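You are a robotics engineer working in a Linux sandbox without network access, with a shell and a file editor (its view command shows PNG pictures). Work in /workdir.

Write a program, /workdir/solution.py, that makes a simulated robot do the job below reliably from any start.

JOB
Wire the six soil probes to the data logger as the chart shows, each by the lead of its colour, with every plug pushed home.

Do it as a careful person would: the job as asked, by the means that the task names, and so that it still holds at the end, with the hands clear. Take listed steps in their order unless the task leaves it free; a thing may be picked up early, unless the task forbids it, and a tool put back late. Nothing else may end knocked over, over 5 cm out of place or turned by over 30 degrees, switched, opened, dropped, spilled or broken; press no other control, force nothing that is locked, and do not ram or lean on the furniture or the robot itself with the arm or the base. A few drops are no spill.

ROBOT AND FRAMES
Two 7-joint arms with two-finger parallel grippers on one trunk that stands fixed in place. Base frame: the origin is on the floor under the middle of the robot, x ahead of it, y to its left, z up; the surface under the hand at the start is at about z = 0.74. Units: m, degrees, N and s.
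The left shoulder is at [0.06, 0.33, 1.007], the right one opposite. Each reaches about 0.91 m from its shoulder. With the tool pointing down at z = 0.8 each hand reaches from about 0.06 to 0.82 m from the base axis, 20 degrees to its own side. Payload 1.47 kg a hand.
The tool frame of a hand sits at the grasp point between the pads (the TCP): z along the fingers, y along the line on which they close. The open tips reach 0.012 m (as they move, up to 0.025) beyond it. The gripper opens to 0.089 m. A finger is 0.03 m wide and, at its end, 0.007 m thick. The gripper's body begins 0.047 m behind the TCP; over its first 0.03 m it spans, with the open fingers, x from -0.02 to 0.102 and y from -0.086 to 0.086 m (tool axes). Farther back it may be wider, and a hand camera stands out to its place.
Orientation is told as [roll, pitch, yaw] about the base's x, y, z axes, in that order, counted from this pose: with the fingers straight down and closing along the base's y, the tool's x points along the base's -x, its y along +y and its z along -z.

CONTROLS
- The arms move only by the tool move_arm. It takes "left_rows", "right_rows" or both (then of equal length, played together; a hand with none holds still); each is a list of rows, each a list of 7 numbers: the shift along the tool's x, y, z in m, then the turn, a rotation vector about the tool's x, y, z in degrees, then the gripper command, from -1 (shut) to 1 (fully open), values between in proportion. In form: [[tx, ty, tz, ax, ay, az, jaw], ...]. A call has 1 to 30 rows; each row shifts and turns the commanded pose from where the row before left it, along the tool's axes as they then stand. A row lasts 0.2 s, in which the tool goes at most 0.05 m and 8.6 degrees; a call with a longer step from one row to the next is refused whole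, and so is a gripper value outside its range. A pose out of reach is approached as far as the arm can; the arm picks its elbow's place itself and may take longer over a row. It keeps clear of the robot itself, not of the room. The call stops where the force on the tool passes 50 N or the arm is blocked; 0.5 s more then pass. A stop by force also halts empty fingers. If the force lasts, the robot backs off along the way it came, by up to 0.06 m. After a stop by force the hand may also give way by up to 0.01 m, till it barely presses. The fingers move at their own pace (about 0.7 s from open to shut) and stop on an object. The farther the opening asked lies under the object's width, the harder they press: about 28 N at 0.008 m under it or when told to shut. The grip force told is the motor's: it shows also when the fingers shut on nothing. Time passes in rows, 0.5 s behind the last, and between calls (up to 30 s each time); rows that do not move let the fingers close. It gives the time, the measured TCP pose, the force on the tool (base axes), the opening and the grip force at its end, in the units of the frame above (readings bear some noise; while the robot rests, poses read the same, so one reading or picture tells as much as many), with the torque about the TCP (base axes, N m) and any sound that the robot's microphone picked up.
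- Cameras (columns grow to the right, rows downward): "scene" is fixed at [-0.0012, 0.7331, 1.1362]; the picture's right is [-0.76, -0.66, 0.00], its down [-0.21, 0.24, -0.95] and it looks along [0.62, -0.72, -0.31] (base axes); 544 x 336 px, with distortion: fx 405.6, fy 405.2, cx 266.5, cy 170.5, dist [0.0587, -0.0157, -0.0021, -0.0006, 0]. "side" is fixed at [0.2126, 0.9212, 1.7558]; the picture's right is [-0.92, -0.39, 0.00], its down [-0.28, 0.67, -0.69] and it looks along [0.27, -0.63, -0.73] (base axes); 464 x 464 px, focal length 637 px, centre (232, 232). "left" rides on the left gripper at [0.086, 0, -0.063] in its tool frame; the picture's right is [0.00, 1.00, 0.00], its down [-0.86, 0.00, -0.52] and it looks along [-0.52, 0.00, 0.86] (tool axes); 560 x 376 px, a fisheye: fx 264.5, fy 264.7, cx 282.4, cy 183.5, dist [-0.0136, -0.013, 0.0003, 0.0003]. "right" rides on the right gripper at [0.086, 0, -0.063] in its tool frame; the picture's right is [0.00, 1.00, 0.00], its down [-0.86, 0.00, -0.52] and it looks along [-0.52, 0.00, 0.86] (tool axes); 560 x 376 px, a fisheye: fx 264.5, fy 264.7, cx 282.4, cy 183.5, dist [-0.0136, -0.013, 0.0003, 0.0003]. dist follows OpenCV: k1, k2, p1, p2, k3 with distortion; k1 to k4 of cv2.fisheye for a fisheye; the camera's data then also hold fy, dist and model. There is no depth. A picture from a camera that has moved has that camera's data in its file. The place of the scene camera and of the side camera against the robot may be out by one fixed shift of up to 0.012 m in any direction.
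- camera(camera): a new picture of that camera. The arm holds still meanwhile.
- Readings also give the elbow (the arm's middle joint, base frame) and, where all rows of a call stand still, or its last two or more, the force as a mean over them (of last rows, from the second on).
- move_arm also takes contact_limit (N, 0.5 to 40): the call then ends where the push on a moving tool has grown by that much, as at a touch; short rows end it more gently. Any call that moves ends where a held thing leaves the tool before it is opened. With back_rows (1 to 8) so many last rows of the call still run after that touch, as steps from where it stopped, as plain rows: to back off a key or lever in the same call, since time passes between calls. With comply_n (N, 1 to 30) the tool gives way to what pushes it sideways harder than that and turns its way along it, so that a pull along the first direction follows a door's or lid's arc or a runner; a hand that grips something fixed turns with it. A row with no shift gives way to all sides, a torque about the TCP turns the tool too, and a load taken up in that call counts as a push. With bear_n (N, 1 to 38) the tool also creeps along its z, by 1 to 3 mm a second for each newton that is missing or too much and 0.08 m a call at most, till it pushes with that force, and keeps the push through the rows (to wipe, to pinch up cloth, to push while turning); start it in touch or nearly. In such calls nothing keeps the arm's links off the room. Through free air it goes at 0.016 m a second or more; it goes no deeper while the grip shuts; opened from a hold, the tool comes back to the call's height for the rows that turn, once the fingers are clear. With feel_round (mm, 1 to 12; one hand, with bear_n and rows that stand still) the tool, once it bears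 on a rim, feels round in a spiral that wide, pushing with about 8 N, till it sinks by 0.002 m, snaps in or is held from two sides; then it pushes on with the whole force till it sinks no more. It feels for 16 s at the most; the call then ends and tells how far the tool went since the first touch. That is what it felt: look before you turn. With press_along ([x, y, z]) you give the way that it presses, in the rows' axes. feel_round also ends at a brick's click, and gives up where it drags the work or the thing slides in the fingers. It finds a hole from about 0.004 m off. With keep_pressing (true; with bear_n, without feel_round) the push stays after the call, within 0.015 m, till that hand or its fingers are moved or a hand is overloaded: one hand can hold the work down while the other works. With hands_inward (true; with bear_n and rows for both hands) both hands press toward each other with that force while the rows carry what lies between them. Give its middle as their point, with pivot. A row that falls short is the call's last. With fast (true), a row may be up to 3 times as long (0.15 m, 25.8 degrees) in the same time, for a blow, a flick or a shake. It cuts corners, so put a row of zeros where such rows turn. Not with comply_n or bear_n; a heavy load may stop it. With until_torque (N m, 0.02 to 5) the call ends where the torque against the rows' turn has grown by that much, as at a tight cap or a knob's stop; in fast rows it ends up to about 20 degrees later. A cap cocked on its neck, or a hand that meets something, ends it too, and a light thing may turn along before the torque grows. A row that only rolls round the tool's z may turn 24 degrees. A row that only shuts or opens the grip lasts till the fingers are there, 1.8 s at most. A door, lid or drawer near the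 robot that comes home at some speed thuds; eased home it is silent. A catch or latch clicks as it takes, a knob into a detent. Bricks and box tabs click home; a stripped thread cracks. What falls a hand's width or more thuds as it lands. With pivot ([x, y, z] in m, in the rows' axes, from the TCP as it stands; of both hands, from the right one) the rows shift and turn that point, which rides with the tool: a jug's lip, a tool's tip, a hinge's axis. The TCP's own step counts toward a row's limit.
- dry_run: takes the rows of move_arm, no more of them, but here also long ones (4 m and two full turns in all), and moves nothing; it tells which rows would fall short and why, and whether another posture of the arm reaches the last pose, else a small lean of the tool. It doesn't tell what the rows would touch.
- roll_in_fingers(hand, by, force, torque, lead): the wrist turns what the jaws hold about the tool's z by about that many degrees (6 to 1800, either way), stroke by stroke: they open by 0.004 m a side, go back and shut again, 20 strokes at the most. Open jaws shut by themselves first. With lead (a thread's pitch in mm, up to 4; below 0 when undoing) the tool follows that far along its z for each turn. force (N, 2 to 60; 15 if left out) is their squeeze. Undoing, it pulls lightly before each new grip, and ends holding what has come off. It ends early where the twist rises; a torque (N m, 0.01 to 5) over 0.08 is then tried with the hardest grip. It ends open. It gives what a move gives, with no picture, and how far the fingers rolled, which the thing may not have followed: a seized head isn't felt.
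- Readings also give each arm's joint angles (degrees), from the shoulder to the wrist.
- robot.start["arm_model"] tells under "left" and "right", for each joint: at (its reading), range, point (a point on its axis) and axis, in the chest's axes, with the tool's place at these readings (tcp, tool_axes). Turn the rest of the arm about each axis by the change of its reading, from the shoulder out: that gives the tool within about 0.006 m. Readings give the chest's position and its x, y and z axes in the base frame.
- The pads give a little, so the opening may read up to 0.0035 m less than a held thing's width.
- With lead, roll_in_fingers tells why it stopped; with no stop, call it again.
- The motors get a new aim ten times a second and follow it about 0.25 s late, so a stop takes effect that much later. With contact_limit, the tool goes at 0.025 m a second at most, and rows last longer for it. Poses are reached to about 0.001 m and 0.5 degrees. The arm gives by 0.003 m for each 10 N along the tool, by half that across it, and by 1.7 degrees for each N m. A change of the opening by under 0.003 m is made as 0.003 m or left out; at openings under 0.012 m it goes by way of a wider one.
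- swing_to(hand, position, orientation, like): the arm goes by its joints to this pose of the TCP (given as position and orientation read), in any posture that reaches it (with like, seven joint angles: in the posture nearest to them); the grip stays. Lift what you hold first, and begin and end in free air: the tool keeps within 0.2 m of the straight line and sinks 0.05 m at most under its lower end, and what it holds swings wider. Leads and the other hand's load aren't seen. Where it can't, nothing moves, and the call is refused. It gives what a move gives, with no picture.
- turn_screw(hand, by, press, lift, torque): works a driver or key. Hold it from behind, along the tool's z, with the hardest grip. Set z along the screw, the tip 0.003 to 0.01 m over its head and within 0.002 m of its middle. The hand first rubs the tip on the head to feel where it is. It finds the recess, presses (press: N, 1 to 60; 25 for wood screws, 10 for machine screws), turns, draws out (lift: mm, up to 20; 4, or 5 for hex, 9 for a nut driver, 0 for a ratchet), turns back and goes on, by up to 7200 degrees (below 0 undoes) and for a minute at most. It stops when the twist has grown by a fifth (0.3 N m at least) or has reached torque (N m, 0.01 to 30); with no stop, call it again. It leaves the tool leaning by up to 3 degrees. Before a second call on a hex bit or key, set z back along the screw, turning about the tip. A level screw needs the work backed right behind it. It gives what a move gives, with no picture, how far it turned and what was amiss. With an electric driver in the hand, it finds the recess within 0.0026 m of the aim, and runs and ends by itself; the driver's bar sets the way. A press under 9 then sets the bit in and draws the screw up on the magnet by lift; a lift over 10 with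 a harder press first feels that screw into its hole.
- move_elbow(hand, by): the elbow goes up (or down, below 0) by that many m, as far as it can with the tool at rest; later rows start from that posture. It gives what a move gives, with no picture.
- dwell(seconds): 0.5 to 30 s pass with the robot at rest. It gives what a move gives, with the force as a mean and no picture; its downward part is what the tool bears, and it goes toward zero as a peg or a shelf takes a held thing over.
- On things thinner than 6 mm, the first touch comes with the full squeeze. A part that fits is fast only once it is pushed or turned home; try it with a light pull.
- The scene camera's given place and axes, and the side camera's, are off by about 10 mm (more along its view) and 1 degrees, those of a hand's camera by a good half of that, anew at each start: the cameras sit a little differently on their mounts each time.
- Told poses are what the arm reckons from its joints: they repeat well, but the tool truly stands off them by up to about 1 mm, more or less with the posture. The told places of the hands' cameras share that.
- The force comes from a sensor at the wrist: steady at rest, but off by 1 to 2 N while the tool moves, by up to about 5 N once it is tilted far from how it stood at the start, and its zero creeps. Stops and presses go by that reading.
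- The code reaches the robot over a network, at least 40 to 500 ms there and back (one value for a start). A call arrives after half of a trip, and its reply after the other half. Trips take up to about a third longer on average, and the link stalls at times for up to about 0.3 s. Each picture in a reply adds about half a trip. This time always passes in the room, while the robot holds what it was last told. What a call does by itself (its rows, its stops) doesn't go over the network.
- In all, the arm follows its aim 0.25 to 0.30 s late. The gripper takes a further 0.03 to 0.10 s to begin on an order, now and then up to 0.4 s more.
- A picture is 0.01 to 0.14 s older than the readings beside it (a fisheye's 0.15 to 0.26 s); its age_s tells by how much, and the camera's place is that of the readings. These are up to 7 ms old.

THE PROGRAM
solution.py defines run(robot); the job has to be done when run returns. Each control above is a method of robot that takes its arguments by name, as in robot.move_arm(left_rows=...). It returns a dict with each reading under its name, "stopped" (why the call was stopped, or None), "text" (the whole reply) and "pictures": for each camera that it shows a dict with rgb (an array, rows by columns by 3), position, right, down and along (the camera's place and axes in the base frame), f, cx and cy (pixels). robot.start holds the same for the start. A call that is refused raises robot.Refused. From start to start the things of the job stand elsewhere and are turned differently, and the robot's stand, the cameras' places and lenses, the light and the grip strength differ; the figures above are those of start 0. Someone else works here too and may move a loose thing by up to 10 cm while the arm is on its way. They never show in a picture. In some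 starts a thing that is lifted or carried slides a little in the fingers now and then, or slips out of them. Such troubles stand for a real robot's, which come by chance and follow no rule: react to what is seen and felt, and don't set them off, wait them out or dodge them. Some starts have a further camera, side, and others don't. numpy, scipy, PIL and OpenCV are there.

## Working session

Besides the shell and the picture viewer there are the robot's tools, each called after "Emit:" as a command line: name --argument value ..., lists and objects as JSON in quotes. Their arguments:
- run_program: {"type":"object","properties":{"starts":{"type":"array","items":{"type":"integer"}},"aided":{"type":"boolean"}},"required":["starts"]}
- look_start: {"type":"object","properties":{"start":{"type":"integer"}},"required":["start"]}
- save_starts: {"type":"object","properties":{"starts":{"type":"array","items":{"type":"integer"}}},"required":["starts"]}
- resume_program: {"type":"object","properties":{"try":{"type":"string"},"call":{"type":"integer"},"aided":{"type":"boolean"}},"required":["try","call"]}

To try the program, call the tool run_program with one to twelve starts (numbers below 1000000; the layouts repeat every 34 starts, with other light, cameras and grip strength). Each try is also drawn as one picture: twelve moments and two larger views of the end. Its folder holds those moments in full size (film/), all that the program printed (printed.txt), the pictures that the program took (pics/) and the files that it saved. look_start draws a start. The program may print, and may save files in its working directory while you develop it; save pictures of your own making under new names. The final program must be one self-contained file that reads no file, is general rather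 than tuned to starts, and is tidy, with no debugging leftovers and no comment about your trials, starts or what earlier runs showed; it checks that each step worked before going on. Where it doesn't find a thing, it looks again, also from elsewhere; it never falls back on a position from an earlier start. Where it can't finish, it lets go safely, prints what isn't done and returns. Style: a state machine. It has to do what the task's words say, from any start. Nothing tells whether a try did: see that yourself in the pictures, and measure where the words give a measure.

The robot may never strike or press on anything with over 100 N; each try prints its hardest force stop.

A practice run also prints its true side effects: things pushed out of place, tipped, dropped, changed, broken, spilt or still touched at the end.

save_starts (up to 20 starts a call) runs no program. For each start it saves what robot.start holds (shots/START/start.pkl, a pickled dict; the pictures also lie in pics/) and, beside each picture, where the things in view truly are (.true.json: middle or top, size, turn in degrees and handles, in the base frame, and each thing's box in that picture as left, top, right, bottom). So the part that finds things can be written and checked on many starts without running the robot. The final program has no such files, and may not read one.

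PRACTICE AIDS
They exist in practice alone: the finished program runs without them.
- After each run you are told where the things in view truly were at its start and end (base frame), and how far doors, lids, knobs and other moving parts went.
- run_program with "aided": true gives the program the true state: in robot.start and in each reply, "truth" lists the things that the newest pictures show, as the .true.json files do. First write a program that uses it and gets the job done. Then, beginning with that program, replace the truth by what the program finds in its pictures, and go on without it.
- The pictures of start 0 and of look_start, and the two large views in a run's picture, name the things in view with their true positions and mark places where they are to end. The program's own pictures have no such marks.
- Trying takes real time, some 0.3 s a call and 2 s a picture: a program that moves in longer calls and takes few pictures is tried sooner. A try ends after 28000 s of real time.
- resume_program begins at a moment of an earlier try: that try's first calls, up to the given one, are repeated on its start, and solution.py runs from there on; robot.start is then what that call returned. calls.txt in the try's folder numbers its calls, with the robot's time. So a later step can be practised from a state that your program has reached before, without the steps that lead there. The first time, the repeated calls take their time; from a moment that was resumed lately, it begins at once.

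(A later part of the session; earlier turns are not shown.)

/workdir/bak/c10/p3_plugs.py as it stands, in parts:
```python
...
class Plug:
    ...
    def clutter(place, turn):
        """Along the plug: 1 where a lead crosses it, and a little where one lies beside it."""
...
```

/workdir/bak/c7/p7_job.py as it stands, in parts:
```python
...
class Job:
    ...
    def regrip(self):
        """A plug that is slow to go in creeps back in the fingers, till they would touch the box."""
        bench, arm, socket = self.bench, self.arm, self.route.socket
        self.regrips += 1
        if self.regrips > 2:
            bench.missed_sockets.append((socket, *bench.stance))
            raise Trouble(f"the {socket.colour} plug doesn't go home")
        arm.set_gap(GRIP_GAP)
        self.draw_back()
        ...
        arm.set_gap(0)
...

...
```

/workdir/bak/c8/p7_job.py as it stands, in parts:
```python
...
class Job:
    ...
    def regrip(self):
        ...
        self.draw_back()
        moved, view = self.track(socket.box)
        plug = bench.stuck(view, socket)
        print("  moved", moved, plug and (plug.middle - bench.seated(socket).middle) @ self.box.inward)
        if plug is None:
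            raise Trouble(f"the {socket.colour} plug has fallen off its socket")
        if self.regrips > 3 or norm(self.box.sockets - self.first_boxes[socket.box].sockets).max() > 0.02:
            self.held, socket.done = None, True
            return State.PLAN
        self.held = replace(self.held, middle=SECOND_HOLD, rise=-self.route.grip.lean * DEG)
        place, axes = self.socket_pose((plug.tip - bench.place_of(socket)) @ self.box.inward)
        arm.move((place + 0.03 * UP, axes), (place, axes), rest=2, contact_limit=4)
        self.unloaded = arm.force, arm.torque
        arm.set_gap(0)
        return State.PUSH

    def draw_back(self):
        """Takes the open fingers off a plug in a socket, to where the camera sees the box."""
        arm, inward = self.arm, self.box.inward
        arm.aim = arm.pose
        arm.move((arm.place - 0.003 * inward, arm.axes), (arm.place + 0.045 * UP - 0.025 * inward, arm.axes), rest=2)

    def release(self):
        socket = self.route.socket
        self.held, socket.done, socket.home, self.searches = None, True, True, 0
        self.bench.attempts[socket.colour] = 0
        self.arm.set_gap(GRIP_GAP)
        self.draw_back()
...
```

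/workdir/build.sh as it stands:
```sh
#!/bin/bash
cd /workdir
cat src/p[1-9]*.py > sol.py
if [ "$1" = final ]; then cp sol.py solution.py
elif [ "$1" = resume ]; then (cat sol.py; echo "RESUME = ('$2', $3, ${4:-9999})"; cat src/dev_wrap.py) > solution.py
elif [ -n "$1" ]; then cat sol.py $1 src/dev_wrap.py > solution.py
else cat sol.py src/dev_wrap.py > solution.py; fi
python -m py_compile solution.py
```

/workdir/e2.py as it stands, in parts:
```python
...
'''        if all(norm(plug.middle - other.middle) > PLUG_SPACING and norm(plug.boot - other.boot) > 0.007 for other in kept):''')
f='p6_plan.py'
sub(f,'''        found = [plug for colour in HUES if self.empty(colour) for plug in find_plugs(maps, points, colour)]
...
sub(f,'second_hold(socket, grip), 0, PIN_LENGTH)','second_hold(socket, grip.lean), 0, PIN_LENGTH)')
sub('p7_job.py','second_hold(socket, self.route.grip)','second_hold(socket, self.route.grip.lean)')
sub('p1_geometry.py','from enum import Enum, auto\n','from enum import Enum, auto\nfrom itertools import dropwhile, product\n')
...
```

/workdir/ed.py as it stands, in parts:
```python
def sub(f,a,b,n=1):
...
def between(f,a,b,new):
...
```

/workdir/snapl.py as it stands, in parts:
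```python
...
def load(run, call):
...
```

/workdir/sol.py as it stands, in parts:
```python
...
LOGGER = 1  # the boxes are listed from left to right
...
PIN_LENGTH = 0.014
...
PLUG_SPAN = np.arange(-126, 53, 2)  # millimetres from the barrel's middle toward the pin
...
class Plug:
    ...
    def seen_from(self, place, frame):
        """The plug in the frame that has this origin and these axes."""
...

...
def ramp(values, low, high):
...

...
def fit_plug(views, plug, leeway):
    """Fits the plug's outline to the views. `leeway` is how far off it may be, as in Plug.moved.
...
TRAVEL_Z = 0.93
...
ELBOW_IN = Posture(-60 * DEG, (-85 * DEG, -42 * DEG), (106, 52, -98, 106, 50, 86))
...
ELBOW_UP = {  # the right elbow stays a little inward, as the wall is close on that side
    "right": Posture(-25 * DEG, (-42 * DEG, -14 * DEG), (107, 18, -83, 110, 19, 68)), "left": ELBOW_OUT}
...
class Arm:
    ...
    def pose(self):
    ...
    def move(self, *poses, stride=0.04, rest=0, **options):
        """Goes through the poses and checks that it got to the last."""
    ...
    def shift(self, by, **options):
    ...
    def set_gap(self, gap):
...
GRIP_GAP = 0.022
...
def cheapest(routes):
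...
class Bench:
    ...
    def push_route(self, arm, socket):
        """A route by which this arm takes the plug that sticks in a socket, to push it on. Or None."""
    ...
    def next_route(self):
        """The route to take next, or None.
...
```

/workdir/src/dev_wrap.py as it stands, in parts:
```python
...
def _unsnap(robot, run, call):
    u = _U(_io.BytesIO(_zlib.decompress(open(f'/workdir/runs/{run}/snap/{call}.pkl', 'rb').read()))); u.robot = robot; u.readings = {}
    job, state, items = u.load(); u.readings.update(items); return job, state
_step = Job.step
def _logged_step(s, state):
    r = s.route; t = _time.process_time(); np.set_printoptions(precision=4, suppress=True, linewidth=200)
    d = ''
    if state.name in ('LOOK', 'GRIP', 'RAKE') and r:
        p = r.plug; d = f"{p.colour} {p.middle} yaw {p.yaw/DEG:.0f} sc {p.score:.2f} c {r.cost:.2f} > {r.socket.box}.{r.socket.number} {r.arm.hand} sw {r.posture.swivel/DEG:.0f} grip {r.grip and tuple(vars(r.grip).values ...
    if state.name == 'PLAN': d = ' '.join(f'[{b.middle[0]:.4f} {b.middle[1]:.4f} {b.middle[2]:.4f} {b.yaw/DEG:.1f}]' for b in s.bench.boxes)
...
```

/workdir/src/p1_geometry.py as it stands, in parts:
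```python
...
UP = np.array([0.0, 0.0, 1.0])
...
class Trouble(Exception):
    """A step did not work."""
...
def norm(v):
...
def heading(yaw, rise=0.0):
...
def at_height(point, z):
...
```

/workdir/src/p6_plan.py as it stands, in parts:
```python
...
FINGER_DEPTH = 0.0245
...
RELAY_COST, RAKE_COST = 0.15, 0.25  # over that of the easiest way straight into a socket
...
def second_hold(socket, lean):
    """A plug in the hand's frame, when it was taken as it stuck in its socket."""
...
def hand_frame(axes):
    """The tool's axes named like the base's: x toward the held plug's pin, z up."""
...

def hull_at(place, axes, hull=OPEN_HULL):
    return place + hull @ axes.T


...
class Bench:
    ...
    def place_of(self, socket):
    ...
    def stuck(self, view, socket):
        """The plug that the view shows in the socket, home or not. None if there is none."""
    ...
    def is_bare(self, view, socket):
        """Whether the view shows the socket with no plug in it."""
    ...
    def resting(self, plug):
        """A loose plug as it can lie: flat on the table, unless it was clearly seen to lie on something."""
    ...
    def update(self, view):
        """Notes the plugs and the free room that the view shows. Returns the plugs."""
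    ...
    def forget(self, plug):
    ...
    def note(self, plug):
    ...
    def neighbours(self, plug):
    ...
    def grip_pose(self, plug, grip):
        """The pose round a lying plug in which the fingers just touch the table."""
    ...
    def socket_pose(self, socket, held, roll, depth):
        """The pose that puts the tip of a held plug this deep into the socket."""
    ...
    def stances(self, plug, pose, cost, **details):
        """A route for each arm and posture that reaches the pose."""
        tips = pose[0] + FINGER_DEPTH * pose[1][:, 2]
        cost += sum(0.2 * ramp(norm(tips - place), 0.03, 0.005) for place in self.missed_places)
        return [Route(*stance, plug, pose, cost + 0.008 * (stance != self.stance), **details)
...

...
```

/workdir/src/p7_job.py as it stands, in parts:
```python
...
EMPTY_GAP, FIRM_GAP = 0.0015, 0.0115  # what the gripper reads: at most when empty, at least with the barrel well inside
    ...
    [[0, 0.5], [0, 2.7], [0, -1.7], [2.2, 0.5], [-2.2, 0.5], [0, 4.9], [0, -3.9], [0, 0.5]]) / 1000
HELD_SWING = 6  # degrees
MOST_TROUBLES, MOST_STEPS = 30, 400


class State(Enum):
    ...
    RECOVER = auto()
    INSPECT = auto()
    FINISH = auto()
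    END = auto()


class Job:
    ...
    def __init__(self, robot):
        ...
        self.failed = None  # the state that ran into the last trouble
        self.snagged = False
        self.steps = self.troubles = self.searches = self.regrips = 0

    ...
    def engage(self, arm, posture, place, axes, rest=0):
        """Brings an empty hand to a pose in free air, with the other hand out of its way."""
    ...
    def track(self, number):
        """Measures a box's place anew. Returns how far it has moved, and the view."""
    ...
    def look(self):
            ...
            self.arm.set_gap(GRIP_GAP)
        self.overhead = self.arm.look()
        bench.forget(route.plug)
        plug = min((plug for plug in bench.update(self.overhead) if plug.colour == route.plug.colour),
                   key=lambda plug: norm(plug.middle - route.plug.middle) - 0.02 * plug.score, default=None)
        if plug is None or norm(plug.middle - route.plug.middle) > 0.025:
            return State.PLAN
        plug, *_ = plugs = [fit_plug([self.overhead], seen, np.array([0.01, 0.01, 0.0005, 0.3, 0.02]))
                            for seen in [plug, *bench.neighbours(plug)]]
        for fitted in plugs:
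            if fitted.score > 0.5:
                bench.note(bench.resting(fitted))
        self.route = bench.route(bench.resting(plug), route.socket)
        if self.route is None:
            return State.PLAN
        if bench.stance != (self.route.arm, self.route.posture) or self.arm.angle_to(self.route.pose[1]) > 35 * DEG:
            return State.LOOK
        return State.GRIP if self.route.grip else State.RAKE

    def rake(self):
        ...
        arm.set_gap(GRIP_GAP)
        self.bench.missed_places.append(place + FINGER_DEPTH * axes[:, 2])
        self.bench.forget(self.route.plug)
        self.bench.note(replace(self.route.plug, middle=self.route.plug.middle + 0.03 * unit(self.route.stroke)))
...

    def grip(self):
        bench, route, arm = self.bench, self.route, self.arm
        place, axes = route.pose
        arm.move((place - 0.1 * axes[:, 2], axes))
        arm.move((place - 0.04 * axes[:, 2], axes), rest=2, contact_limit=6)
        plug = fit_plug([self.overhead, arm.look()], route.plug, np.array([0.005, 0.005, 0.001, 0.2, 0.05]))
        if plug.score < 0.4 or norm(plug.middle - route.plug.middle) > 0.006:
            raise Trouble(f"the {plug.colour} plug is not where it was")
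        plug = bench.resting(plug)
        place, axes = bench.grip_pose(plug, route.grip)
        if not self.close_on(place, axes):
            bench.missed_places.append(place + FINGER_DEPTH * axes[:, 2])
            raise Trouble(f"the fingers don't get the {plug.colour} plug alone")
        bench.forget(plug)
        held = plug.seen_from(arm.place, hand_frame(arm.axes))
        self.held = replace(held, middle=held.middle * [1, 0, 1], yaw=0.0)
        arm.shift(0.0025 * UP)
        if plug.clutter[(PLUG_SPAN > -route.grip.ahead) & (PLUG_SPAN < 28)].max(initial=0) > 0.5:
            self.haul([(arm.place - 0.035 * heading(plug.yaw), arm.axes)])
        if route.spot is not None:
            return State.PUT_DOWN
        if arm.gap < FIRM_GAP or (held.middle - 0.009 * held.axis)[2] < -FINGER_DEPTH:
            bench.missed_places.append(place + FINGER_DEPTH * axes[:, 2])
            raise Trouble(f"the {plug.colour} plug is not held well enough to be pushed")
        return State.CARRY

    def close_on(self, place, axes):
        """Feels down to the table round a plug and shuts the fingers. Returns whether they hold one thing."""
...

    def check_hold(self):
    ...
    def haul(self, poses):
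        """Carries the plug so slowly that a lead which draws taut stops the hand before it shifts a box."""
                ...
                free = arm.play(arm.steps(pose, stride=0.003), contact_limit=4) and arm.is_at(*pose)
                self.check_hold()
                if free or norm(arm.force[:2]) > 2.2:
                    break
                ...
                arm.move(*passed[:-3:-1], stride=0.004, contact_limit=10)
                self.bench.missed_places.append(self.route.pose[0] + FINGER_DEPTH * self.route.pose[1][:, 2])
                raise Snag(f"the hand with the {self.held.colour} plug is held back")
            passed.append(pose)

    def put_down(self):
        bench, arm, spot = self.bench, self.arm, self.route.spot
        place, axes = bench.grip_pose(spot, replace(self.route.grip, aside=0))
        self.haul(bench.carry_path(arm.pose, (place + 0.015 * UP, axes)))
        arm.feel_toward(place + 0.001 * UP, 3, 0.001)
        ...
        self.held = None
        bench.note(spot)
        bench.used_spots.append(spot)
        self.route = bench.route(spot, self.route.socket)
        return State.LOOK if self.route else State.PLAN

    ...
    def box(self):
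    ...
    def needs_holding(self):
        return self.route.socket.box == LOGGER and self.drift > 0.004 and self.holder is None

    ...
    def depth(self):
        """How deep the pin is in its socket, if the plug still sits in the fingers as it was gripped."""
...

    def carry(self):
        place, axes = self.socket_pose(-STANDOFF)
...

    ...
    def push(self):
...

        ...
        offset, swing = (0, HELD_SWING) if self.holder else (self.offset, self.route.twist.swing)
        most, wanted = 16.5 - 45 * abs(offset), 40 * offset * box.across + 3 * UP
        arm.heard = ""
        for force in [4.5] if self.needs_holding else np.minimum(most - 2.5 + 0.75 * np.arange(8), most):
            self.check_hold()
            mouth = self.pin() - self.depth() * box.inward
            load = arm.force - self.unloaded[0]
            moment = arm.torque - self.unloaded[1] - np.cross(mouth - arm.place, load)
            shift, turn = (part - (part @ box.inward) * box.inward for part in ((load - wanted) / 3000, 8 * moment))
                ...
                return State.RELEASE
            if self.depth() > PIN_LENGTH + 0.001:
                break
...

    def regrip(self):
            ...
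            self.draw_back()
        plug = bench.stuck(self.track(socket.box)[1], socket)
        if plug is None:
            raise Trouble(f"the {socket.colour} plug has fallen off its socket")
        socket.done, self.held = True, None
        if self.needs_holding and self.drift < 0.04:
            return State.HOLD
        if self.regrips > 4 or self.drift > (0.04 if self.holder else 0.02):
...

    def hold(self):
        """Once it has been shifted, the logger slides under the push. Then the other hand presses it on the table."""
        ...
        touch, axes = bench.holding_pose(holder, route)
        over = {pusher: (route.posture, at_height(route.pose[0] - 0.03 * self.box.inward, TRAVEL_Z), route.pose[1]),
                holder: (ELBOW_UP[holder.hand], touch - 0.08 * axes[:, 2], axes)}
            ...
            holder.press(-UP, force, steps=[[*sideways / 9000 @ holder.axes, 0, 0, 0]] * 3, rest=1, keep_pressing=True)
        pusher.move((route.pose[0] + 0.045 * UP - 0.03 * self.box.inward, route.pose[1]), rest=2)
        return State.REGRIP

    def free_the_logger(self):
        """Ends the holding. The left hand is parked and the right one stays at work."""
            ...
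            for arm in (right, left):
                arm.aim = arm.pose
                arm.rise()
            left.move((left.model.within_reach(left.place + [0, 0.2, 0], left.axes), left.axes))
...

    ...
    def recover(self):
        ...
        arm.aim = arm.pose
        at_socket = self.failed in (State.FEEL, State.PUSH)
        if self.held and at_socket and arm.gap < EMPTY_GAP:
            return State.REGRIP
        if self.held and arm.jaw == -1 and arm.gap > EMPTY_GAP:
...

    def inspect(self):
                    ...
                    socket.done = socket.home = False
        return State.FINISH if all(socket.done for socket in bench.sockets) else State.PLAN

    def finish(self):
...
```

```bash
cd /workdir && cat > e1.py <<'EOF'
from ed import *
f='p7_job.py'
sub(f,"""HELD_SWING = 6  # degrees
MOST_TROUBLES, MOST_STEPS = 30, 400""","""HELD_SWING = 6  # degrees
SAFE_DEPTH = 0.0095  # a pin that is less deep in its socket may fall out
MOST_TROUBLES, MOST_STEPS, MOST_REGRIPS, MOST_DRIFT = 40, 500, 8, 0.04""")
sub(f,"        self.snagged = False\n","        self.snagged = self.logger_slides = False\n")
between(f,"        self.overhead = self.arm.look()\n","        if bench.stance != (self.route.arm",'''        self.overhead = self.arm.look()
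        bench.forget(route.plug)
        plug = min((plug for plug in bench.update(self.overhead)
                    if plug.colour == route.plug.colour and norm(plug.middle - route.plug.middle) < 0.025),
                   key=lambda plug: norm(plug.middle - route.plug.middle) - 0.02 * plug.score, default=route.plug)
        unseen = plug is route.plug
        plug, *_ = plugs = [fit_plug([self.overhead], seen, np.array([0.01, 0.01, 0.0005, 0.3, 0.02]))
                            for seen in [plug, *bench.neighbours(plug)]]
        if unseen and (plug.score < 0.6 or norm(plug.middle - route.plug.middle) > 0.006):
            return State.PLAN
        for fitted in plugs:
            if fitted.score > 0.5:
                bench.note(bench.resting(fitted))
        self.route = bench.route(bench.resting(plug), route.socket)
        if self.route is None or (self.route.cost > route.cost + RELAY_COST and bench.attempts[plug.colour] < 3):
            return State.PLAN
''')
sub(f,"        self.bench.missed_places.append(place + FINGER_DEPTH * axes[:, 2])\n        self.bench.forget","        self.bench.missed_places.append(fingertips(place, axes))\n        self.bench.forget")
between(f,"    def grip(self):","    def close_on(",'''    def grip(self):
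        bench, route, arm = self.bench, self.route, self.arm
        plug, (place, axes) = route.plug, route.pose
        arm.move((place - 0.1 * axes[:, 2], axes))
        arm.move((place - 0.04 * axes[:, 2], axes), rest=2, contact_limit=6)
        if not route.grip.on_lead:
            plug = bench.resting(fit_plug([self.overhead, arm.look()], plug, np.array([0.005, 0.005, 0.001, 0.2, 0.05])))
            if plug.score < 0.4 or norm(plug.middle - route.plug.middle) > 0.006:
                raise Trouble(f"the {plug.colour} plug is not where it was")
        if not self.close_on(*bench.grip_pose(plug, route.grip)):
            raise Trouble(f"the fingers don't get the {plug.colour} plug alone")
        bench.forget(plug)
        held = plug.seen_from(arm.place, hand_frame(arm.axes))
        self.held = replace(held, middle=held.middle * [1, 0, 1], yaw=0.0)
        arm.shift(0.0025 * UP)
        covered = plug.clutter[(PLUG_SPAN > -route.grip.ahead) & (PLUG_SPAN < 28)].max(initial=0) > 0.5
        if covered and not route.grip.on_lead:
            self.haul([(arm.place - 0.035 * heading(plug.yaw), arm.axes)])
        if route.spot is not None:
            return State.PUT_DOWN
        if arm.gap < FIRM_GAP or (held.middle - 0.009 * held.axis)[2] < -FINGER_DEPTH:
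            raise Trouble(f"the {plug.colour} plug is not held well enough to be pushed")
        return State.CARRY

''')
sub(f,"                self.bench.missed_places.append(self.route.pose[0] + FINGER_DEPTH * self.route.pose[1][:, 2])\n","")
sub(f,"""        place, axes = bench.grip_pose(spot, replace(self.route.grip, aside=0))
""","""        bench.used_spots.append(spot)
        place, axes = bench.grip_pose(spot, replace(self.route.grip, aside=0))
""")
sub(f,"""        bench.note(spot)
        bench.used_spots.append(spot)
""","""        bench.note(spot)
""")
sub(f,"self.route.socket.box == LOGGER and self.drift > 0.004 and self.holder is None","self.route.socket.box == LOGGER and self.logger_slides and self.holder is None")
between(f,"        most, wanted = 16.5","            self.check_hold()\n            mouth",'''        most, wanted = 16.5 - 45 * abs(offset), 40 * offset * box.across + 3 * UP
        forces, deepest = np.linspace(most - 2.5, most, 5), PIN_LENGTH + 0.001
        if self.needs_holding:
            forces, deepest = (4.5, 7, 9), SAFE_DEPTH
        arm.heard = ""
        for force in forces:
''')
sub(f,"if self.depth() > PIN_LENGTH + 0.001:","if self.depth() > deepest:")
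between(f,"        plug = bench.stuck(self.track(socket.box)[1], socket)","    def hold(self):",'''        moved, view = self.track(socket.box)
        self.logger_slides |= socket.box == LOGGER and moved > 0.0035
        plug = bench.stuck(view, socket)
        if plug is None and not bench.is_bare(view, socket):
            arm.shift(0.02 * (UP - self.box.inward), rest=3)
            plug = bench.stuck(arm.look(), socket)
        socket.done = plug is not None
        if plug is None:
            raise Trouble(f"the {socket.colour} plug has fallen off its socket")
        depth, self.held = (plug.tip - bench.place_of(socket)) @ self.box.inward, None
        hangs = depth < 0.005
        if self.regrips > MOST_REGRIPS or self.drift > MOST_DRIFT:
            self.free_the_logger()
            return State.PLAN
        if self.needs_holding and not hangs:
            return State.HOLD
        socket.done, self.held = False, second_hold(socket, self.route.grip.lean)
        place, axes = self.socket_pose(depth)
        arm.move((place - 0.03 * axes[:, 2], axes), (place + 0.005 * hangs * axes[:, 2], axes), rest=2, contact_limit=4)
        self.unloaded = arm.force, arm.torque
        arm.set_gap(0)
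        if hangs:
            raise Trouble(f"the {socket.colour} plug only hangs in its socket")
        return State.PUSH

''')
sub(f,"pusher.move((route.pose[0] + 0.045 * UP - 0.03 * self.box.inward, route.pose[1]), rest=2)","pusher.move((route.pose[0] + 0.045 * UP - 0.03 * self.box.inward, route.pose[1]), rest=2)")
sub(f,"""        arm.aim = arm.pose
        arm.move((arm.place - 0.003 * inward, arm.axes), (arm.place + 0.045 * UP - 0.025 * inward, arm.axes), rest=2)""",
"""        place, axes = arm.aim = arm.pose
        arm.move((place - 0.003 * inward, axes), (place - 0.045 * axes[:, 2] - 0.023 * inward, axes), rest=2)""")
sub(f,"""        at_socket = self.failed in (State.FEEL, State.PUSH)
        if self.held and at_socket and arm.gap < EMPTY_GAP:
""","""        if self.failed in (State.LOOK, State.RAKE, State.GRIP) or self.snagged:
            bench.missed_places.append(fingertips(*route.pose))
        at_socket = self.failed in (State.FEEL, State.PUSH, State.REGRIP)
        if self.held and at_socket and arm.gap < EMPTY_GAP:
""")
f='p6_plan.py'
sub(f,'''def hull_at(place''','''def fingertips(place, axes):
    return place + FINGER_DEPTH * axes[:, 2]


def hull_at(place''')
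sub(f,'''        tips = pose[0] + FINGER_DEPTH * pose[1][:, 2]
        cost += sum(0.2 * ramp(norm(tips - place), 0.03, 0.005) for place in self.missed_places)''','''        cost += sum(0.2 * ramp(norm(fingertips(*pose) - place), 0.03, 0.005) for place in self.missed_places)''')
EOF
python e1.py && ./build.sh && cat ed.py && cat x_p24.py && cat snapl.py && cat lg.sh
```

```text
def sub(f,a,b,n=1):
    f='/workdir/src/'+f.replace('src/',''); s=open(f).read(); assert s.count(a)==n,(f,a,s.count(a)); open(f,'w').write(s.replace(a,b))
def between(f,a,b,new):
    f='/workdir/src/'+f.replace('src/',''); s=open(f).read(); assert s.count(a)==1,(f,a,s.count(a)); i=s.index(a); j=s.index(b,i+1) if b else len(s); open(f,'w').write(s[:i]+new+s[j:])
RESUME = ('069_start24', 68, 1)
def _push(self):
    arm, box = self.arm, self.box
    arm.heard = ''
    for force in (8, 9, 10, 11, 12, 13, 14, 15, 16):
        mouth = self.pin() - self.depth() * box.inward
        load = arm.force - self.unloaded[0]
        wanted = 40 * self.offset * box.across + 3 * UP
        moment = arm.torque - self.unloaded[1] - np.cross(mouth - arm.place, load)
        shift, turn = (part - (part @ box.inward) * box.inward for part in ((load - wanted) / 3000, 8 * moment))
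        arm.twist(mouth, box.inward, force - self.unloaded[0] @ box.inward, 0.01, np.clip(shift, -0.0015, 0.0015), np.clip(turn, -0.6, 0.6))
        if 'snap' in arm.heard or self.depth() > 0.016: break
    self.draw_back()
    self.bench.stuck(self.track(2)[1], self.route.socket)
    return State.END
Job.push = _push
import sys, types, pickle, zlib, io
from dev import *
import sol
def load(run, call):
    g = dict(vars(sol)); g['__name__'] = 'sol'
    src = open('/workdir/src/dev_wrap.py').read().split('_step = Job.step')[0]
    exec(src, g)
    class R: Refused = Exception
    return g['_unsnap'](R(), run, call)
#!/bin/bash
# lg.sh RUN from to : compact log
awk -v a=$2 -v b=$3 '/^  #/{n=substr($1,2)+0} n>=a&&n<=b' runs/$1*/out.txt | sed -E 's/q \[([^]]*), (-?[0-9]+)\]/q7 \2/; s/stopped in row ([0-9]+) \((left|right) hand\): the force on the tool ch[a-z ]*/STOP\1/; s/move_ //; s/, / /g' | cut -c1-${4:-170}
```

```bash
cd /workdir && cat > e1.py <<'EOF'
from ed import *
f='p7_job.py'
sub(f,"""        moved, view = self.track(socket.box)
        self.logger_slides""","""        socket.done, self.held = True, None
        moved, view = self.track(socket.box)
        self.logger_slides""")
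sub(f,"""        socket.done = plug is not None
        if plug is None:
            raise Trouble(f"the {socket.colour} plug has fallen off its socket")
        depth, self.held = (plug.tip - bench.place_of(socket)) @ self.box.inward, None
""","""        if plug is None:
            socket.done, self.searches = False, 0
            raise Trouble(f"the {socket.colour} plug has fallen off its socket")
        depth = (plug.tip - bench.place_of(socket)) @ self.box.inward
""")
sub(f,"""            self.free_the_logger()
            return State.PLAN
        if self.needs_holding and not hangs:""","""            bench.missed_sockets.append((socket, *bench.stance))
            raise Trouble(f"the {socket.colour} plug doesn't go home")
        if self.needs_holding and not hangs:""")
sub(f,"""        return State.FINISH if all(socket.done for socket in bench.sockets) else State.PLAN
""","""        return State.RETRY if all(socket.done for socket in bench.sockets) else State.PLAN

    def retry(self):
        \"\"\"Goes back to a plug that sticks in its socket but was not heard to snap home.\"\"\"
        bench = self.bench
        self.route = route = cheapest(bench.push_route(arm, socket) for socket in bench.sockets if not socket.home
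                                      for arm in self.arms.values())
        if route is None or self.retries == MOST_RETRIES:
            return State.FINISH
        self.retries, self.regrips, bench.stance = self.retries + 1, 0, (route.arm, route.posture)
        place, axes = self.lookout()
        self.engage(route.arm, route.posture, at_height(place, TRAVEL_Z), axes)
        self.arm.set_gap(GRIP_GAP)
        self.arm.move((place, axes), rest=2)
        return State.REGRIP
""")
sub(f,"    INSPECT = auto()\n","    INSPECT = auto()\n    RETRY = auto()\n")
sub(f,"MOST_TROUBLES, MOST_STEPS, MOST_REGRIPS, MOST_DRIFT = 40, 500, 8, 0.04","MOST_TROUBLES, MOST_STEPS, MOST_REGRIPS, MOST_RETRIES, MOST_DRIFT = 40, 500, 7, 3, 0.04")
sub(f,"self.searches = self.regrips = 0","self.searches = self.regrips = self.retries = 0")
sub(f,"""        over = {pusher: (route.posture, at_height(route.pose[0] - 0.03 * self.box.inward, TRAVEL_Z), route.pose[1]),""",
"""        over = {pusher: (route.posture, at_height(self.lookout()[0], TRAVEL_Z), route.pose[1]),""")
sub(f,"pusher.move((route.pose[0] + 0.045 * UP - 0.03 * self.box.inward, route.pose[1]), rest=2)","pusher.move(self.lookout(), rest=2)")
sub(f,"""    def carry(self):""","""    def lookout(self):
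        \"\"\"The pose from which the hand sees the plug that it is to push on.\"\"\"
        place, axes = self.route.pose
        return place + 0.045 * UP - 0.03 * self.box.inward, axes

    def carry(self):""")
f='dev_wrap.py'
sub(f,"u.readings.update(items); return job, state","""u.readings.update(items)
    b = job.bench; job.__dict__.setdefault('logger_slides', False); job.__dict__.setdefault('retries', 0)
    if b and not hasattr(b, 'all_stances'):
        b.all_stances = [(arm, posture) for arm in b.arms.values() for posture in (ELBOW_UP[arm.hand], ELBOW_IN)]; b.known_twists = {}
        for p in [*sum(b.loose.values(), []), *([job.route.plug, job.route.spot] if job.route else [])]:
            if p is not None: p.clutter = np.r_[np.zeros(len(PLUG_SPAN) - len(p.clutter)), p.clutter]
    return job, state""")
EOF
python e1.py && ./build.sh && grep -n "==\|^[A-Z]" runs/069_start13/out.txt | cut -c1-150 | tail -60 | head -50; ls runs/069_start13/snap | sort -n | tr '\n' ' '
```

```text
915: == LOOK yellow [0.6169 0.2836 0.746 ] yaw 32 sc 1.00 c 0.72 > 1.0 left sw -60 grip (0, -20, -16, 0) roll None spot [0.5661 0.3029 0.7459] 32 (cpu
918: == GRIP yellow [0.6168 0.2836 0.746 ] yaw 32 sc 1.03 c 0.72 > 1.0 left sw -60 grip (0, -16, -16, 0) roll None spot [0.5661 0.3029 0.7459] 32 (cpu
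923:GRIP: the left arm was stopped on its way
924: == RECOVER  (cpu 159)
927: == PLAN [0.6658 0.3780 0.7840 17.2] [0.6634 0.0998 0.7844 -2.7] [0.6999 -0.1725 0.7844 -4.4] (cpu 160)
928: == LOOK yellow [0.6168 0.2836 0.746 ] yaw 32 sc 1.01 c 0.72 > 1.0 left sw -60 grip (0, -16, -16, 0) roll None spot [0.5661 0.3029 0.7459] 32 (cpu
931: == GRIP yellow [0.6171 0.2834 0.746 ] yaw 32 sc 1.02 c 0.72 > 1.0 left sw -60 grip (0, -20, -16, 0) roll None spot [0.5661 0.3029 0.7459] 32 (cpu
936:GRIP: the left arm was stopped on its way
937: == RECOVER  (cpu 163)
940: == PLAN [0.6658 0.3780 0.7840 17.2] [0.6634 0.0998 0.7844 -2.7] [0.6999 -0.1725 0.7844 -4.4] (cpu 164)
941: == LOOK yellow [0.6171 0.2834 0.746 ] yaw 32 sc 1.00 c 0.72 > 1.0 left sw -60 grip (0, -20, -16, 0) roll None spot [0.5661 0.3029 0.7459] 32 (cpu
944: == GRIP yellow [0.6169 0.2833 0.746 ] yaw 32 sc 1.04 c 0.72 > 1.0 left sw -60 grip (0, -20, -16, 0) roll None spot [0.5661 0.3029 0.7459] 32 (cpu
949:GRIP: the left arm was stopped on its way
950: == RECOVER  (cpu 166)
953: == PLAN [0.6658 0.3780 0.7840 17.2] [0.6634 0.0998 0.7844 -2.7] [0.6999 -0.1725 0.7844 -4.4] (cpu 168)
954: == LOOK yellow [0.6169 0.2833 0.746 ] yaw 32 sc 1.02 c 0.72 > 1.0 left sw -60 grip (0, -20, -16, 0) roll None spot [0.5661 0.3029 0.7459] 32 (cpu
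957: == GRIP yellow [0.6171 0.2833 0.746 ] yaw 32 sc 1.02 c 0.72 > 1.0 left sw -60 grip (0, -20, -16, 0) roll None spot [0.5661 0.3029 0.7459] 32 (cpu
962:GRIP: the left arm was stopped on its way
963: == RECOVER  (cpu 170)
966: == PLAN [0.6658 0.3780 0.7840 17.2] [0.6634 0.0998 0.7844 -2.7] [0.6999 -0.1725 0.7844 -4.4] (cpu 171)
967: == LOOK yellow [0.6171 0.2833 0.746 ] yaw 32 sc 1.00 c 0.72 > 1.0 left sw -60 grip (0, -20, -16, 0) roll None spot [0.5661 0.3029 0.7459] 32 (cpu
970: == GRIP yellow [0.6167 0.2837 0.746 ] yaw 32 sc 1.02 c 0.72 > 1.0 left sw -60 grip (0, -16, -16, 0) roll None spot [0.5661 0.3029 0.7459] 32 (cpu
975:GRIP: the left arm was stopped on its way
976: == RECOVER  (cpu 174)
979: == PLAN [0.6658 0.3780 0.7840 17.2] [0.6634 0.0998 0.7844 -2.7] [0.6999 -0.1725 0.7844 -4.4] (cpu 175)
980: == LOOK yellow [0.6167 0.2837 0.746 ] yaw 32 sc 1.00 c 0.72 > 1.0 left sw -60 grip (0, -16, -16, 0) roll None spot [0.5661 0.3029 0.7459] 32 (cpu
983: == GRIP yellow [0.6167 0.2833 0.746 ] yaw 32 sc 1.02 c 0.72 > 1.0 left sw -60 grip (0, -16, -16, 0) roll None spot [0.5661 0.3029 0.7459] 32 (cpu
988:GRIP: the left arm was stopped on its way
989: == RECOVER  (cpu 177)
992: == PLAN [0.6658 0.3780 0.7840 17.2] [0.6634 0.0998 0.7844 -2.7] [0.6999 -0.1725 0.7844 -4.4] (cpu 179)
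993: == LOOK yellow [0.6171 0.2834 0.7459] yaw 30 sc 1.00 c 0.72 > 1.0 left sw -60 grip (0, -20, -16, 0) roll None spot [0.5661 0.3029 0.7459] 30 (cpu
996: == GRIP yellow [0.617  0.2837 0.746 ] yaw 33 sc 1.01 c 0.72 > 1.0 left sw -60 grip (0, -20, -16, 0) roll None spot [0.5661 0.3029 0.7459] 33 (cpu
1001:GRIP: the left arm was stopped on its way
1002: == RECOVER  (cpu 181)
1005: == PLAN [0.6658 0.3780 0.7840 17.2] [0.6634 0.0998 0.7844 -2.7] [0.6999 -0.1725 0.7844 -4.4] (cpu 182)
1006: == LOOK yellow [0.6171 0.2834 0.7459] yaw 30 sc 1.00 c 0.72 > 1.0 left sw -60 grip (0, -20, -16, 0) roll None spot [0.5661 0.3029 0.7459] 30 (cp
1009: == GRIP yellow [0.617  0.2836 0.746 ] yaw 33 sc 1.02 c 0.72 > 1.0 left sw -60 grip (0, -20, -16, 0) roll None spot [0.5661 0.3029 0.7459] 33 (cp
1014:GRIP: the left arm was stopped on its way
1015: == RECOVER  (cpu 185)
1018: == PLAN [0.6658 0.3780 0.7840 17.2] [0.6634 0.0998 0.7844 -2.7] [0.6999 -0.1725 0.7844 -4.4] (cpu 186)
1019: == LOOK yellow [0.617  0.2836 0.746 ] yaw 33 sc 1.00 c 0.72 > 1.0 left sw -60 grip (0, -20, -16, 0) roll None spot [0.5661 0.3029 0.7459] 33 (cp
1022: == GRIP yellow [0.6176 0.2841 0.746 ] yaw 33 sc 1.04 c 0.71 > 1.0 left sw -60 grip (0, -20, -16, 0) roll None spot [0.5661 0.3029 0.7459] 33 (cp
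1027:GRIP: the left arm was stopped on its way
1028: == RECOVER  (cpu 188)
1031: == PLAN [0.6658 0.3780 0.7840 17.2] [0.6634 0.0998 0.7844 -2.7] [0.6999 -0.1725 0.7844 -4.4] (cpu 189)
1032: == LOOK yellow [0.6176 0.2841 0.746 ] yaw 33 sc 1.02 c 0.71 > 1.0 left sw -60 grip (0, -20, -16, 0) roll None spot [0.5661 0.3029 0.7459] 33 (cp
1035: == GRIP yellow [0.6174 0.2841 0.746 ] yaw 33 sc 1.02 c 0.71 > 1.0 left sw -60 grip (0, -20, -16, 0) roll None spot [0.5661 0.3029 0.7459] 33 (cp
1040:GRIP: the left arm was stopped on its way
1041: == RECOVER  (cpu 192)
1044: == PLAN [0.6658 0.3780 0.7840 17.2] [0.6634 0.0998 0.7844 -2.7] [0.6999 -0.1725 0.7844 -4.4] (cpu 193)
0.pkl 40.pkl 45.pkl 54.pkl 64.pkl 65.pkl 68.pkl 70.pkl 73.pkl 79.pkl 88.pkl 98.pkl 99.pkl 102.pkl 104.pkl 107.pkl 110.pkl 117.pkl 121.pkl 130.pkl 141.pkl 144.pkl 153.pkl 164.pkl 167.pkl 176.pkl 186.pkl 187.pkl 190.pkl 192.pkl 195.pkl 198.pkl 207.pkl 217.pkl 218.pkl 221.pkl 223.pkl 226.pkl 232.pkl 241.pkl 252.pkl 257.pkl 266.pkl 276.pkl 277.pkl 280.pkl 282.pkl 285.pkl 288.pkl 297.pkl 307.pkl 308.pkl 311.pkl 313.pkl 316.pkl 319.pkl 328.pkl 338.pkl 339.pkl 342.pkl 344.pkl 347.pkl 350.pkl 359.pkl 369.pkl 370.pkl 373.pkl 374.pkl 377.pkl 382.pkl 391.pkl 401.pkl 402.pkl 405.pkl 407.pkl 410.pkl 413.pkl 415.pkl 424.pkl 435.pkl 438.pkl 448.pkl 458.pkl 459.pkl 462.pkl 465.pkl 468.pkl 471.pkl 473.pkl 482.pkl 492.pkl 493.pkl 496.pkl 499.pkl 503.pkl 506.pkl 513.pkl 515.pkl 517.pkl 523.pkl 525.pkl 529.pkl 533.pkl 535.pkl 537.pkl 541.pkl 543.pkl 545.pkl 549.pkl 551.pkl 553.pkl 557.pkl 559.pkl 561.pkl 565.pkl 567.pkl 569.pkl 573.pkl 575.pkl 577.pkl 581.pkl 583.pkl 585.pkl 589.pkl 591.pkl 593.pkl 597.pkl 599.pkl 601.pkl 605.pkl 607.pkl 609.pkl 613.pkl 615.pkl 617.pkl 621.pkl 623.pkl 625.pkl 629.pkl 631.pkl 633.pkl 637.pkl 639.pkl 641.pkl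 645.pkl 647.pkl 651.pkl 655.pkl 657.pkl 659.pkl 663.pkl 665.pkl 667.pkl 671.pkl 673.pkl 675.pkl 679.pkl 681.pkl 683.pkl 687.pkl 689.pkl 691.pkl 695.pkl 697.pkl 699.pkl 703.pkl 705.pkl 707.pkl 711.pkl 713.pkl 715.pkl 719.pkl 721.pkl 723.pkl 727.pkl 729.pkl 731.pkl 735.pkl 737.pkl 739.pkl 743.pkl 745.pkl 747.pkl 751.pkl 
```

```bash
cd /workdir && python -m pyflakes sol.py 2>&1 | head; ./lg.sh 069_start13 490 507 200 | grep "==" ; cat > t_x.py <<'EOF'
from snapl import *
import time
for run, call in (('069_start13', 503), ('069_start13', 499), ('069_start17', 381), ('069_start7', 608)):
    import os
    call = max(int(f[:-4]) for f in os.listdir(f'/workdir/runs/{run}/snap') if int(f[:-4]) <= call)
    job, state = load(run, call)
    t = time.time(); r = job.bench.next_route()
    print(run, call, state, time.time() - t, r and (r.plug.colour, r.plug.middle, r.grip, r.cost, r.arm.hand, r.spot and r.spot.middle))
EOF
python t_x.py
```

```text
python3.13: No module named pyflakes
 == AIM  (cpu 90)
 == FEEL  (cpu 90)
 == PUSH  (cpu 91)
 == RELEASE  (cpu 91)
 == PLAN [0.6658 0.3780 0.7840 17.2] [0.6634 0.0998 0.7844 -2.7] [0.6999 -0.1725 0.7844 -4.4] (cpu 91)
 == LOOK yellow [0.6171 0.2804 0.7459] yaw 30 sc 0.92 c 0.44 > 1.0 left sw 10 grip (3 0 9 0) roll 7/12 (cpu 91)
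 == GRIP yellow [0.6179 0.2828 0.7459] yaw 32 sc 1.02 c 0.44 > 1.0 left sw 10 grip (3 0 9 0) roll 7/12 (cpu 93)
069_start13 503 State.LOOK 0.6002259254455566 ('yellow', array([0.6171, 0.2804, 0.7459]), Grip(lean=0, roll=0, ahead=87, aside=0), np.float64(0.306), 'left', array([0.4941, 0.1349, 0.7459]))
069_start13 499 State.RELEASE 0.6718227863311768 ('white', array([ 0.3561, -0.1591,  0.7459]), Grip(lean=0, roll=0, ahead=-16, aside=0), np.float64(0.23116817492246627), 'right', array([0.4941, 0.0869, 0.7459]))
069_start17 381 State.LOOK 2.7546989917755127 ('white', array([ 0.508 , -0.0759,  0.7453]), Grip(lean=7, roll=0, ahead=9, aside=-4), np.float64(0.23078818172265575), 'right', None)
069_start7 601 State.REGRIP 1.2039215564727783 ('white', array([ 0.3809, -0.171 ,  0.7461]), Grip(lean=0, roll=0, ahead=87, aside=0), np.float64(0.314), 'right', array([ 0.4844, -0.171 ,  0.7461]))
```

```bash
cd /workdir && ./build.sh resume 069_start13 503 30
```

```text
(no output)
```

Emit:
resume_program --try "069_start13" --call 503

```text
start 13: the program ran to its end; ended at 1367 s after 94 calls; force stops 0; side effects: none; picture: runs/073_start13/film.png
truly, at the start (base frame, m): probe lead middle [0.405, 0.369, 0.74]; probe plug middle [0.439, 0.211, 0.746], turned -160.0 degrees; probe plug middle [0.475, 0.224, 0.746], turned -160.0 degrees; probe lead middle [0.565, 0.409, 0.742]; probe plug middle [0.53, 0.259, 0.746], turned 128.0 degrees; probe plug middle [0.566, 0.246, 0.746], turned -2.0 degrees; probe lead middle [0.608, 0.258, 0.742]; probe plug middle [0.55, 0.111, 0.746], turned 145.0 degrees; probe plug middle [0.585, 0.097, 0.746], turned -11.0 degrees; probe lead middle [0.478, -0.085, 0.742]; probe plug middle [0.434, 0.063,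 0.746], turned 39.0 degrees; probe plug middle [0.469, 0.078, 0.746], turned -174.0 degrees; probe lead middle [0.561, -0.205, 0.744]; probe plug middle [0.518, -0.05, 0.747], turned 10.0 degrees; probe plug middle [0.554, -0.045, 0.747], turned 4.0 degrees; probe lead middle [0.582, -0.173, 0.744]
truly, at the end (base frame, m): probe lead middle [0.519, 0.294, 0.759]; probe plug middle [0.634, 0.441, 0.785], turned -74.0 degrees; probe plug middle [0.655, 0.167, 0.785], turned 163.0 degrees; probe lead middle [0.506, 0.274, 0.757]; probe plug middle [0.657, 0.212, 0.785], turned -97.0 degrees; probe plug middle [0.655, 0.374, 0.785], turned -76.0 degrees; probe lead middle [0.569, 0.214, 0.755]; probe plug middle [0.649, 0.077, 0.785], turned 89.0 degrees; probe plug middle [0.675, 0.307, 0.785], turned 111.0 degrees; probe lead middle [0.541, -0.008, 0.76]; probe plug middle [0.695, -0.102, 0.785], turned 84.0 degrees; probe plug middle [0.653, 0.122, 0.785], turned -85.0 degrees; probe lead middle [0.531, -0.126, 0.755]; probe plug middle [0.646, -0.013, 0.785], turned -92.0 degrees; probe plug middle [0.689, -0.172, 0.785], turned -89.0 degrees; probe lead middle [0.556, -0.116, 0.76]
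GRIP: the fingers don't get the yellow plug alone
 0 not done 598 calls 151 s
```

```bash
cd /workdir; ./lg.sh 073_start13 503 560 190 | grep -v "camera\|push\|depth"
```

```text
  #504 l 2 [0.6108 -0.0097 0.9286] [-0.5 -1.3 -3.6] q7 -137 F [0.0 0.2 0.0] gap 0.0217 t 1171.5 
  #505 l 15 [0.6086 0.2749 0.9302] [0.0 -3.1 29.8] q7 -133 F [0.0 0.1 -0.2] gap 0.0217 t 1175.4 
 == GRIP yellow [0.6177 0.283  0.7459] yaw 33 sc 1.02 c 0.44 > 1.0 left sw 10 grip (3 0 9 0) roll 7/12 (cpu 3)
  #507 l 2 [0.6057 0.2749 0.8642] [0.0 -2.9 32.4] q7 -127 F [-0.2 0.3 0.2] gap 0.0217 t 1179.1 
  #508 l 4 [0.6077 0.2761 0.8041] [0.0 -2.9 32.4] q7 -123 F [-0.1 0.2 0.5] gap 0.0217 t 1182.7 
  #510 l 1 [0.6084 0.2777 0.7828] [-0.1 -3.0 32.9] q7 -121 F [0.4 0.6 1.1] gap 0.0217 t 1185.0 
  #511 l 7 [0.6101 0.2775 0.7721] [-0.1 -3.1 32.9] q7 -121 F [0.9 1.3 3.3] gap 0.0217 t 1187.3 
  #512 l 12 [0.6104 0.2778 0.7719] [-0.2 -3.3 32.8] q7 -121 F [0.1 0.6 2.7] gap 0.0217 t 1189.2 >> STOP5
  #513 l 1 [0.6097 0.2783 0.772] [-0.2 -3.3 32.8] q7 -121 F [1.1 0.6 2.9] gap 0.0217 t 1190.3 
GRIP: the fingers don't get the yellow plug alone
 == RECOVER  (cpu 3)
  #514 l 4 [0.61 0.2781 0.9293] [-0.2 -3.2 32.8] q7 -130 F [-0.1 -0.3 0.2] gap 0.0217 t 1192.1 
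 == PLAN [0.6658 0.3780 0.7840 17.2] [0.6634 0.0998 0.7844 -2.7] [0.6999 -0.1725 0.7844 -4.4] (cpu 4)
 == LOOK yellow [0.6177 0.283  0.7459] yaw 33 sc 1.00 c 0.61 > 1.0 left sw 10 grip (0 0 87 0) roll None spot [0.5661 0.3029 0.7459] 33 (cpu 5)
  #516 l 9 [0.54 0.2412 0.9297] [0.1 0.1 24.8] q7 -140 F [-0.2 0.2 0.2] gap 0.0217 t 1196.7 
 == GRIP yellow [0.6175 0.2843 0.7459] yaw 33 sc 1.02 c 0.61 > 1.0 left sw 10 grip (0 0 87 0) roll None spot [0.5661 0.3029 0.7459] 33 (cpu 7)
  #518 l 2 [0.5425 0.2416 0.8639] [0.2 0.3 27.5] q7 -132 F [-0.2 0.2 0.3] gap 0.0217 t 1200.4 
  #519 l 4 [0.5424 0.242 0.803] [0.2 0.2 27.5] q7 -127 F [-0.4 0.3 0.3] gap 0.0217 t 1204.1 
  #520 l 1 [0.5418 0.2419 0.7809] [0.2 0.2 27.5] q7 -125 F [-0.4 -0.1 0.1] gap 0.0217 t 1205.8 
  #521 l 6 [0.5422 0.2422 0.7692] [0.2 0.2 27.5] q7 -124 F [0.1 0.2 0.2] gap 0.0217 t 1207.8 
  #522 l 12 [0.5425 0.2419 0.7688] [0.1 0.1 27.5] q7 -124 F [0.2 0.3 1.6] gap 0.0217 t 1210.0 >> STOP7
  #523 l 1 [0.5424 0.2419 0.769] [0.1 0.1 27.5] q7 -124 F [0.3 0.2 0.8] gap 0.0217 t 1211.0 
  #524 l 1 [0.5424 0.2419 0.7689] [0.1 0.2 27.5] q7 -124 F [0.0 0.2 0.2] gap 0.0032 t 1212.2 
  #525 l 1 [0.5425 0.2417 0.7719] [0.1 0.1 27.5] q7 -124 F [-0.3 0.0 0.2] gap 0.0032 t 1213.2 
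 == PUT_DOWN  (cpu 7)
  #526 l 8 [0.5423 0.2418 0.7941] [0.2 0.2 27.5] q7 -126 F [0.3 -0.2 0.1] gap 0.0032 t 1215.7 
  #527 l 12 [0.5422 0.2416 0.8293] [0.1 0.1 27.5] q7 -130 F [-0.3 0.0 -0.6] gap 0.0032 t 1219.0 
  #528 l 3 [0.5342 0.2442 0.829] [0.1 0.2 28.6] q7 -129 F [-0.3 0.0 -0.2] gap 0.0032 t 1220.4 
  #529 l 3 [0.5263 0.2464 0.8288] [0.1 0.2 29.4] q7 -129 F [0.0 0.3 -0.2] gap 0.0032 t 1221.8 
  #530 l 3 [0.518 0.2484 0.8286] [0.1 0.1 30.4] q7 -129 F [0.1 0.3 -0.2] gap 0.0032 t 1223.2 
  #531 l 3 [0.5099 0.2506 0.8287] [0.1 0.1 31.5] q7 -129 F [-0.2 0.3 0.1] gap 0.0032 t 1224.7 
  #532 l 3 [0.5021 0.2529 0.8296] [-0.1 0.1 32.2] q7 -130 F [-0.4 -0.2 0.0] gap 0.0032 t 1226.1 
  #533 l 3 [0.4932 0.2545 0.8291] [-0.2 0.0 33.3] q7 -130 F [-0.1 -0.3 0.0] gap 0.0032 t 1227.6 
  #534 l 17 [0.4937 0.2553 0.7778] [-0.2 0.0 33.2] q7 -123 F [0.0 0.1 0.0] gap 0.0032 t 1231.8 
  #535 l 14 [0.494 0.2551 0.7693] [-0.2 0.0 33.3] q7 -122 F [-0.5 0.1 1.6] gap 0.0032 t 1235.1 >> STOP12
  #536 l 1 [0.4938 0.2552 0.7694] [-0.2 0.0 33.3] q7 -122 F [-0.4 0.4 0.8] gap 0.0224 t 1236.3 
 == LOOK yellow [0.5661 0.3029 0.7459] yaw 33 sc 1.00 c 0.04 > 1.0 left sw 10 grip (3 0 9 0) roll 7/12 (cpu 7)
  #537 l 5 [0.4935 0.2548 0.9298] [-0.2 -0.1 33.3] q7 -140 F [-0.4 -0.2 -0.4] gap 0.0224 t 1238.3 
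  #538 l 9 [0.5567 0.2966 0.9293] [0.1 -3.0 33.6] q7 -136 F [-0.3 -0.1 0.1] gap 0.0224 t 1241.0 
 == GRIP yellow [0.5785 0.2941 0.7459] yaw 48 sc 0.98 c 0.11 > 1.0 left sw 10 grip (3 0 9 0) roll 7/12 (cpu 8)
  #540 l 2 [0.5683 0.282 0.8644] [0.2 -2.9 48.0] q7 -114 F [0.0 0.2 -0.1] gap 0.0224 t 1244.1 
  #541 l 4 [0.5701 0.2849 0.8042] [0.2 -2.9 48.0] q7 -110 F [-0.1 0.1 -0.2] gap 0.0224 t 1247.8 
  #543 l 1 [0.5696 0.2857 0.7824] [-0.3 -3.4 47.1] q7 -109 F [-0.2 0.5 -0.1] gap 0.0224 t 1250.1 
  #544 l 6 [0.5712 0.2866 0.7708] [-0.3 -3.4 47.1] q7 -108 F [-0.1 0.6 0.3] gap 0.0224 t 1252.2 
  #545 l 12 [0.5717 0.2864 0.7661] [-0.3 -3.4 47.1] q7 -107 F [-0.2 0.5 0.8] gap 0.0224 t 1254.9 >> STOP9
  #546 l 1 [0.5716 0.2863 0.7661] [-0.3 -3.4 47.1] q7 -107 F [-0.1 0.5 0.5] gap 0.0224 t 1255.9 
  #547 l 1 [0.5711 0.2871 0.7673] [-0.3 -3.5 47.1] q7 -107 F [-0.6 1.2 1.9] gap 0.0129 t 1257.3 
  #548 l 1 [0.5711 0.2866 0.7691] [-0.3 -3.4 47.1] q7 -108 F [0.0 0.2 -0.3] gap 0.0129 t 1258.4 
 == CARRY  (cpu 8)
  #549 l 9 [0.5708 0.2867 0.7946] [-0.3 -3.4 47.1] q7 -110 F [-0.2 0.6 -0.3] gap 0.0129 t 1261.1 
  #550 l 12 [0.5711 0.2862 0.8297] [-0.3 -3.4 47.1] q7 -113 F [-0.2 0.4 -0.1] gap 0.0129 t 1264.3 
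  #551 l 5 [0.5776 0.2741 0.8292] [1.1 -3.3 38.5] q7 -118 F [-0.4 0.3 -0.2] gap 0.0129 t 1266.2 
  #552 l 5 [0.5841 0.262 0.8284] [2.0 -3.1 30.4] q7 -124 F [-0.4 0.2 -0.2] gap 0.0129 t 1268.0 
  #553 l 5 [0.581 0.2495 0.829] [3.3 -3.4 22.0] q7 -129 F [0.0 0.1 0.1] gap 0.0129 t 1269.8 
  #554 l 5 [0.5826 0.2379 0.8289] [4.5 -3.3 13.5] q7 -135 F [-0.1 0.4 0.1] gap 0.0129 t 1271.7 
  #555 l 5 [0.5796 0.2263 0.8296] [5.9 -3.3 5.2] q7 -140 F [-0.1 0.4 0.0] gap 0.0129 t 1273.5 
  #556 l 5 [0.5808 0.2141 0.8288] [7.0 -3.2 -3.1] q7 -145 F [-0.1 0.2 -0.3] gap 0.0129 t 1275.5 
  #557 l 15 [0.6104 0.2121 0.8598] [7.0 -3.2 -3.1] q7 -148 F [-0.3 0.1 0.0] gap 0.0129 t 1279.3 
  #558 l 2 [0.6103 0.2122 0.8598] [7.0 -3.2 -3.1] q7 -148 F [-0.2 0.0 0.0] gap 0.0129 t 1280.6 
 == AIM  (cpu 8)
  moved 0.0009578050585864344
 == FEEL  (cpu 9)
  #560 l 5 [0.6268 0.2109 0.8046] [7.2 -3.4 -3.3] q7 -145 F [0.0 0.4 0.2] gap 0.0129 t 1285.3 
```

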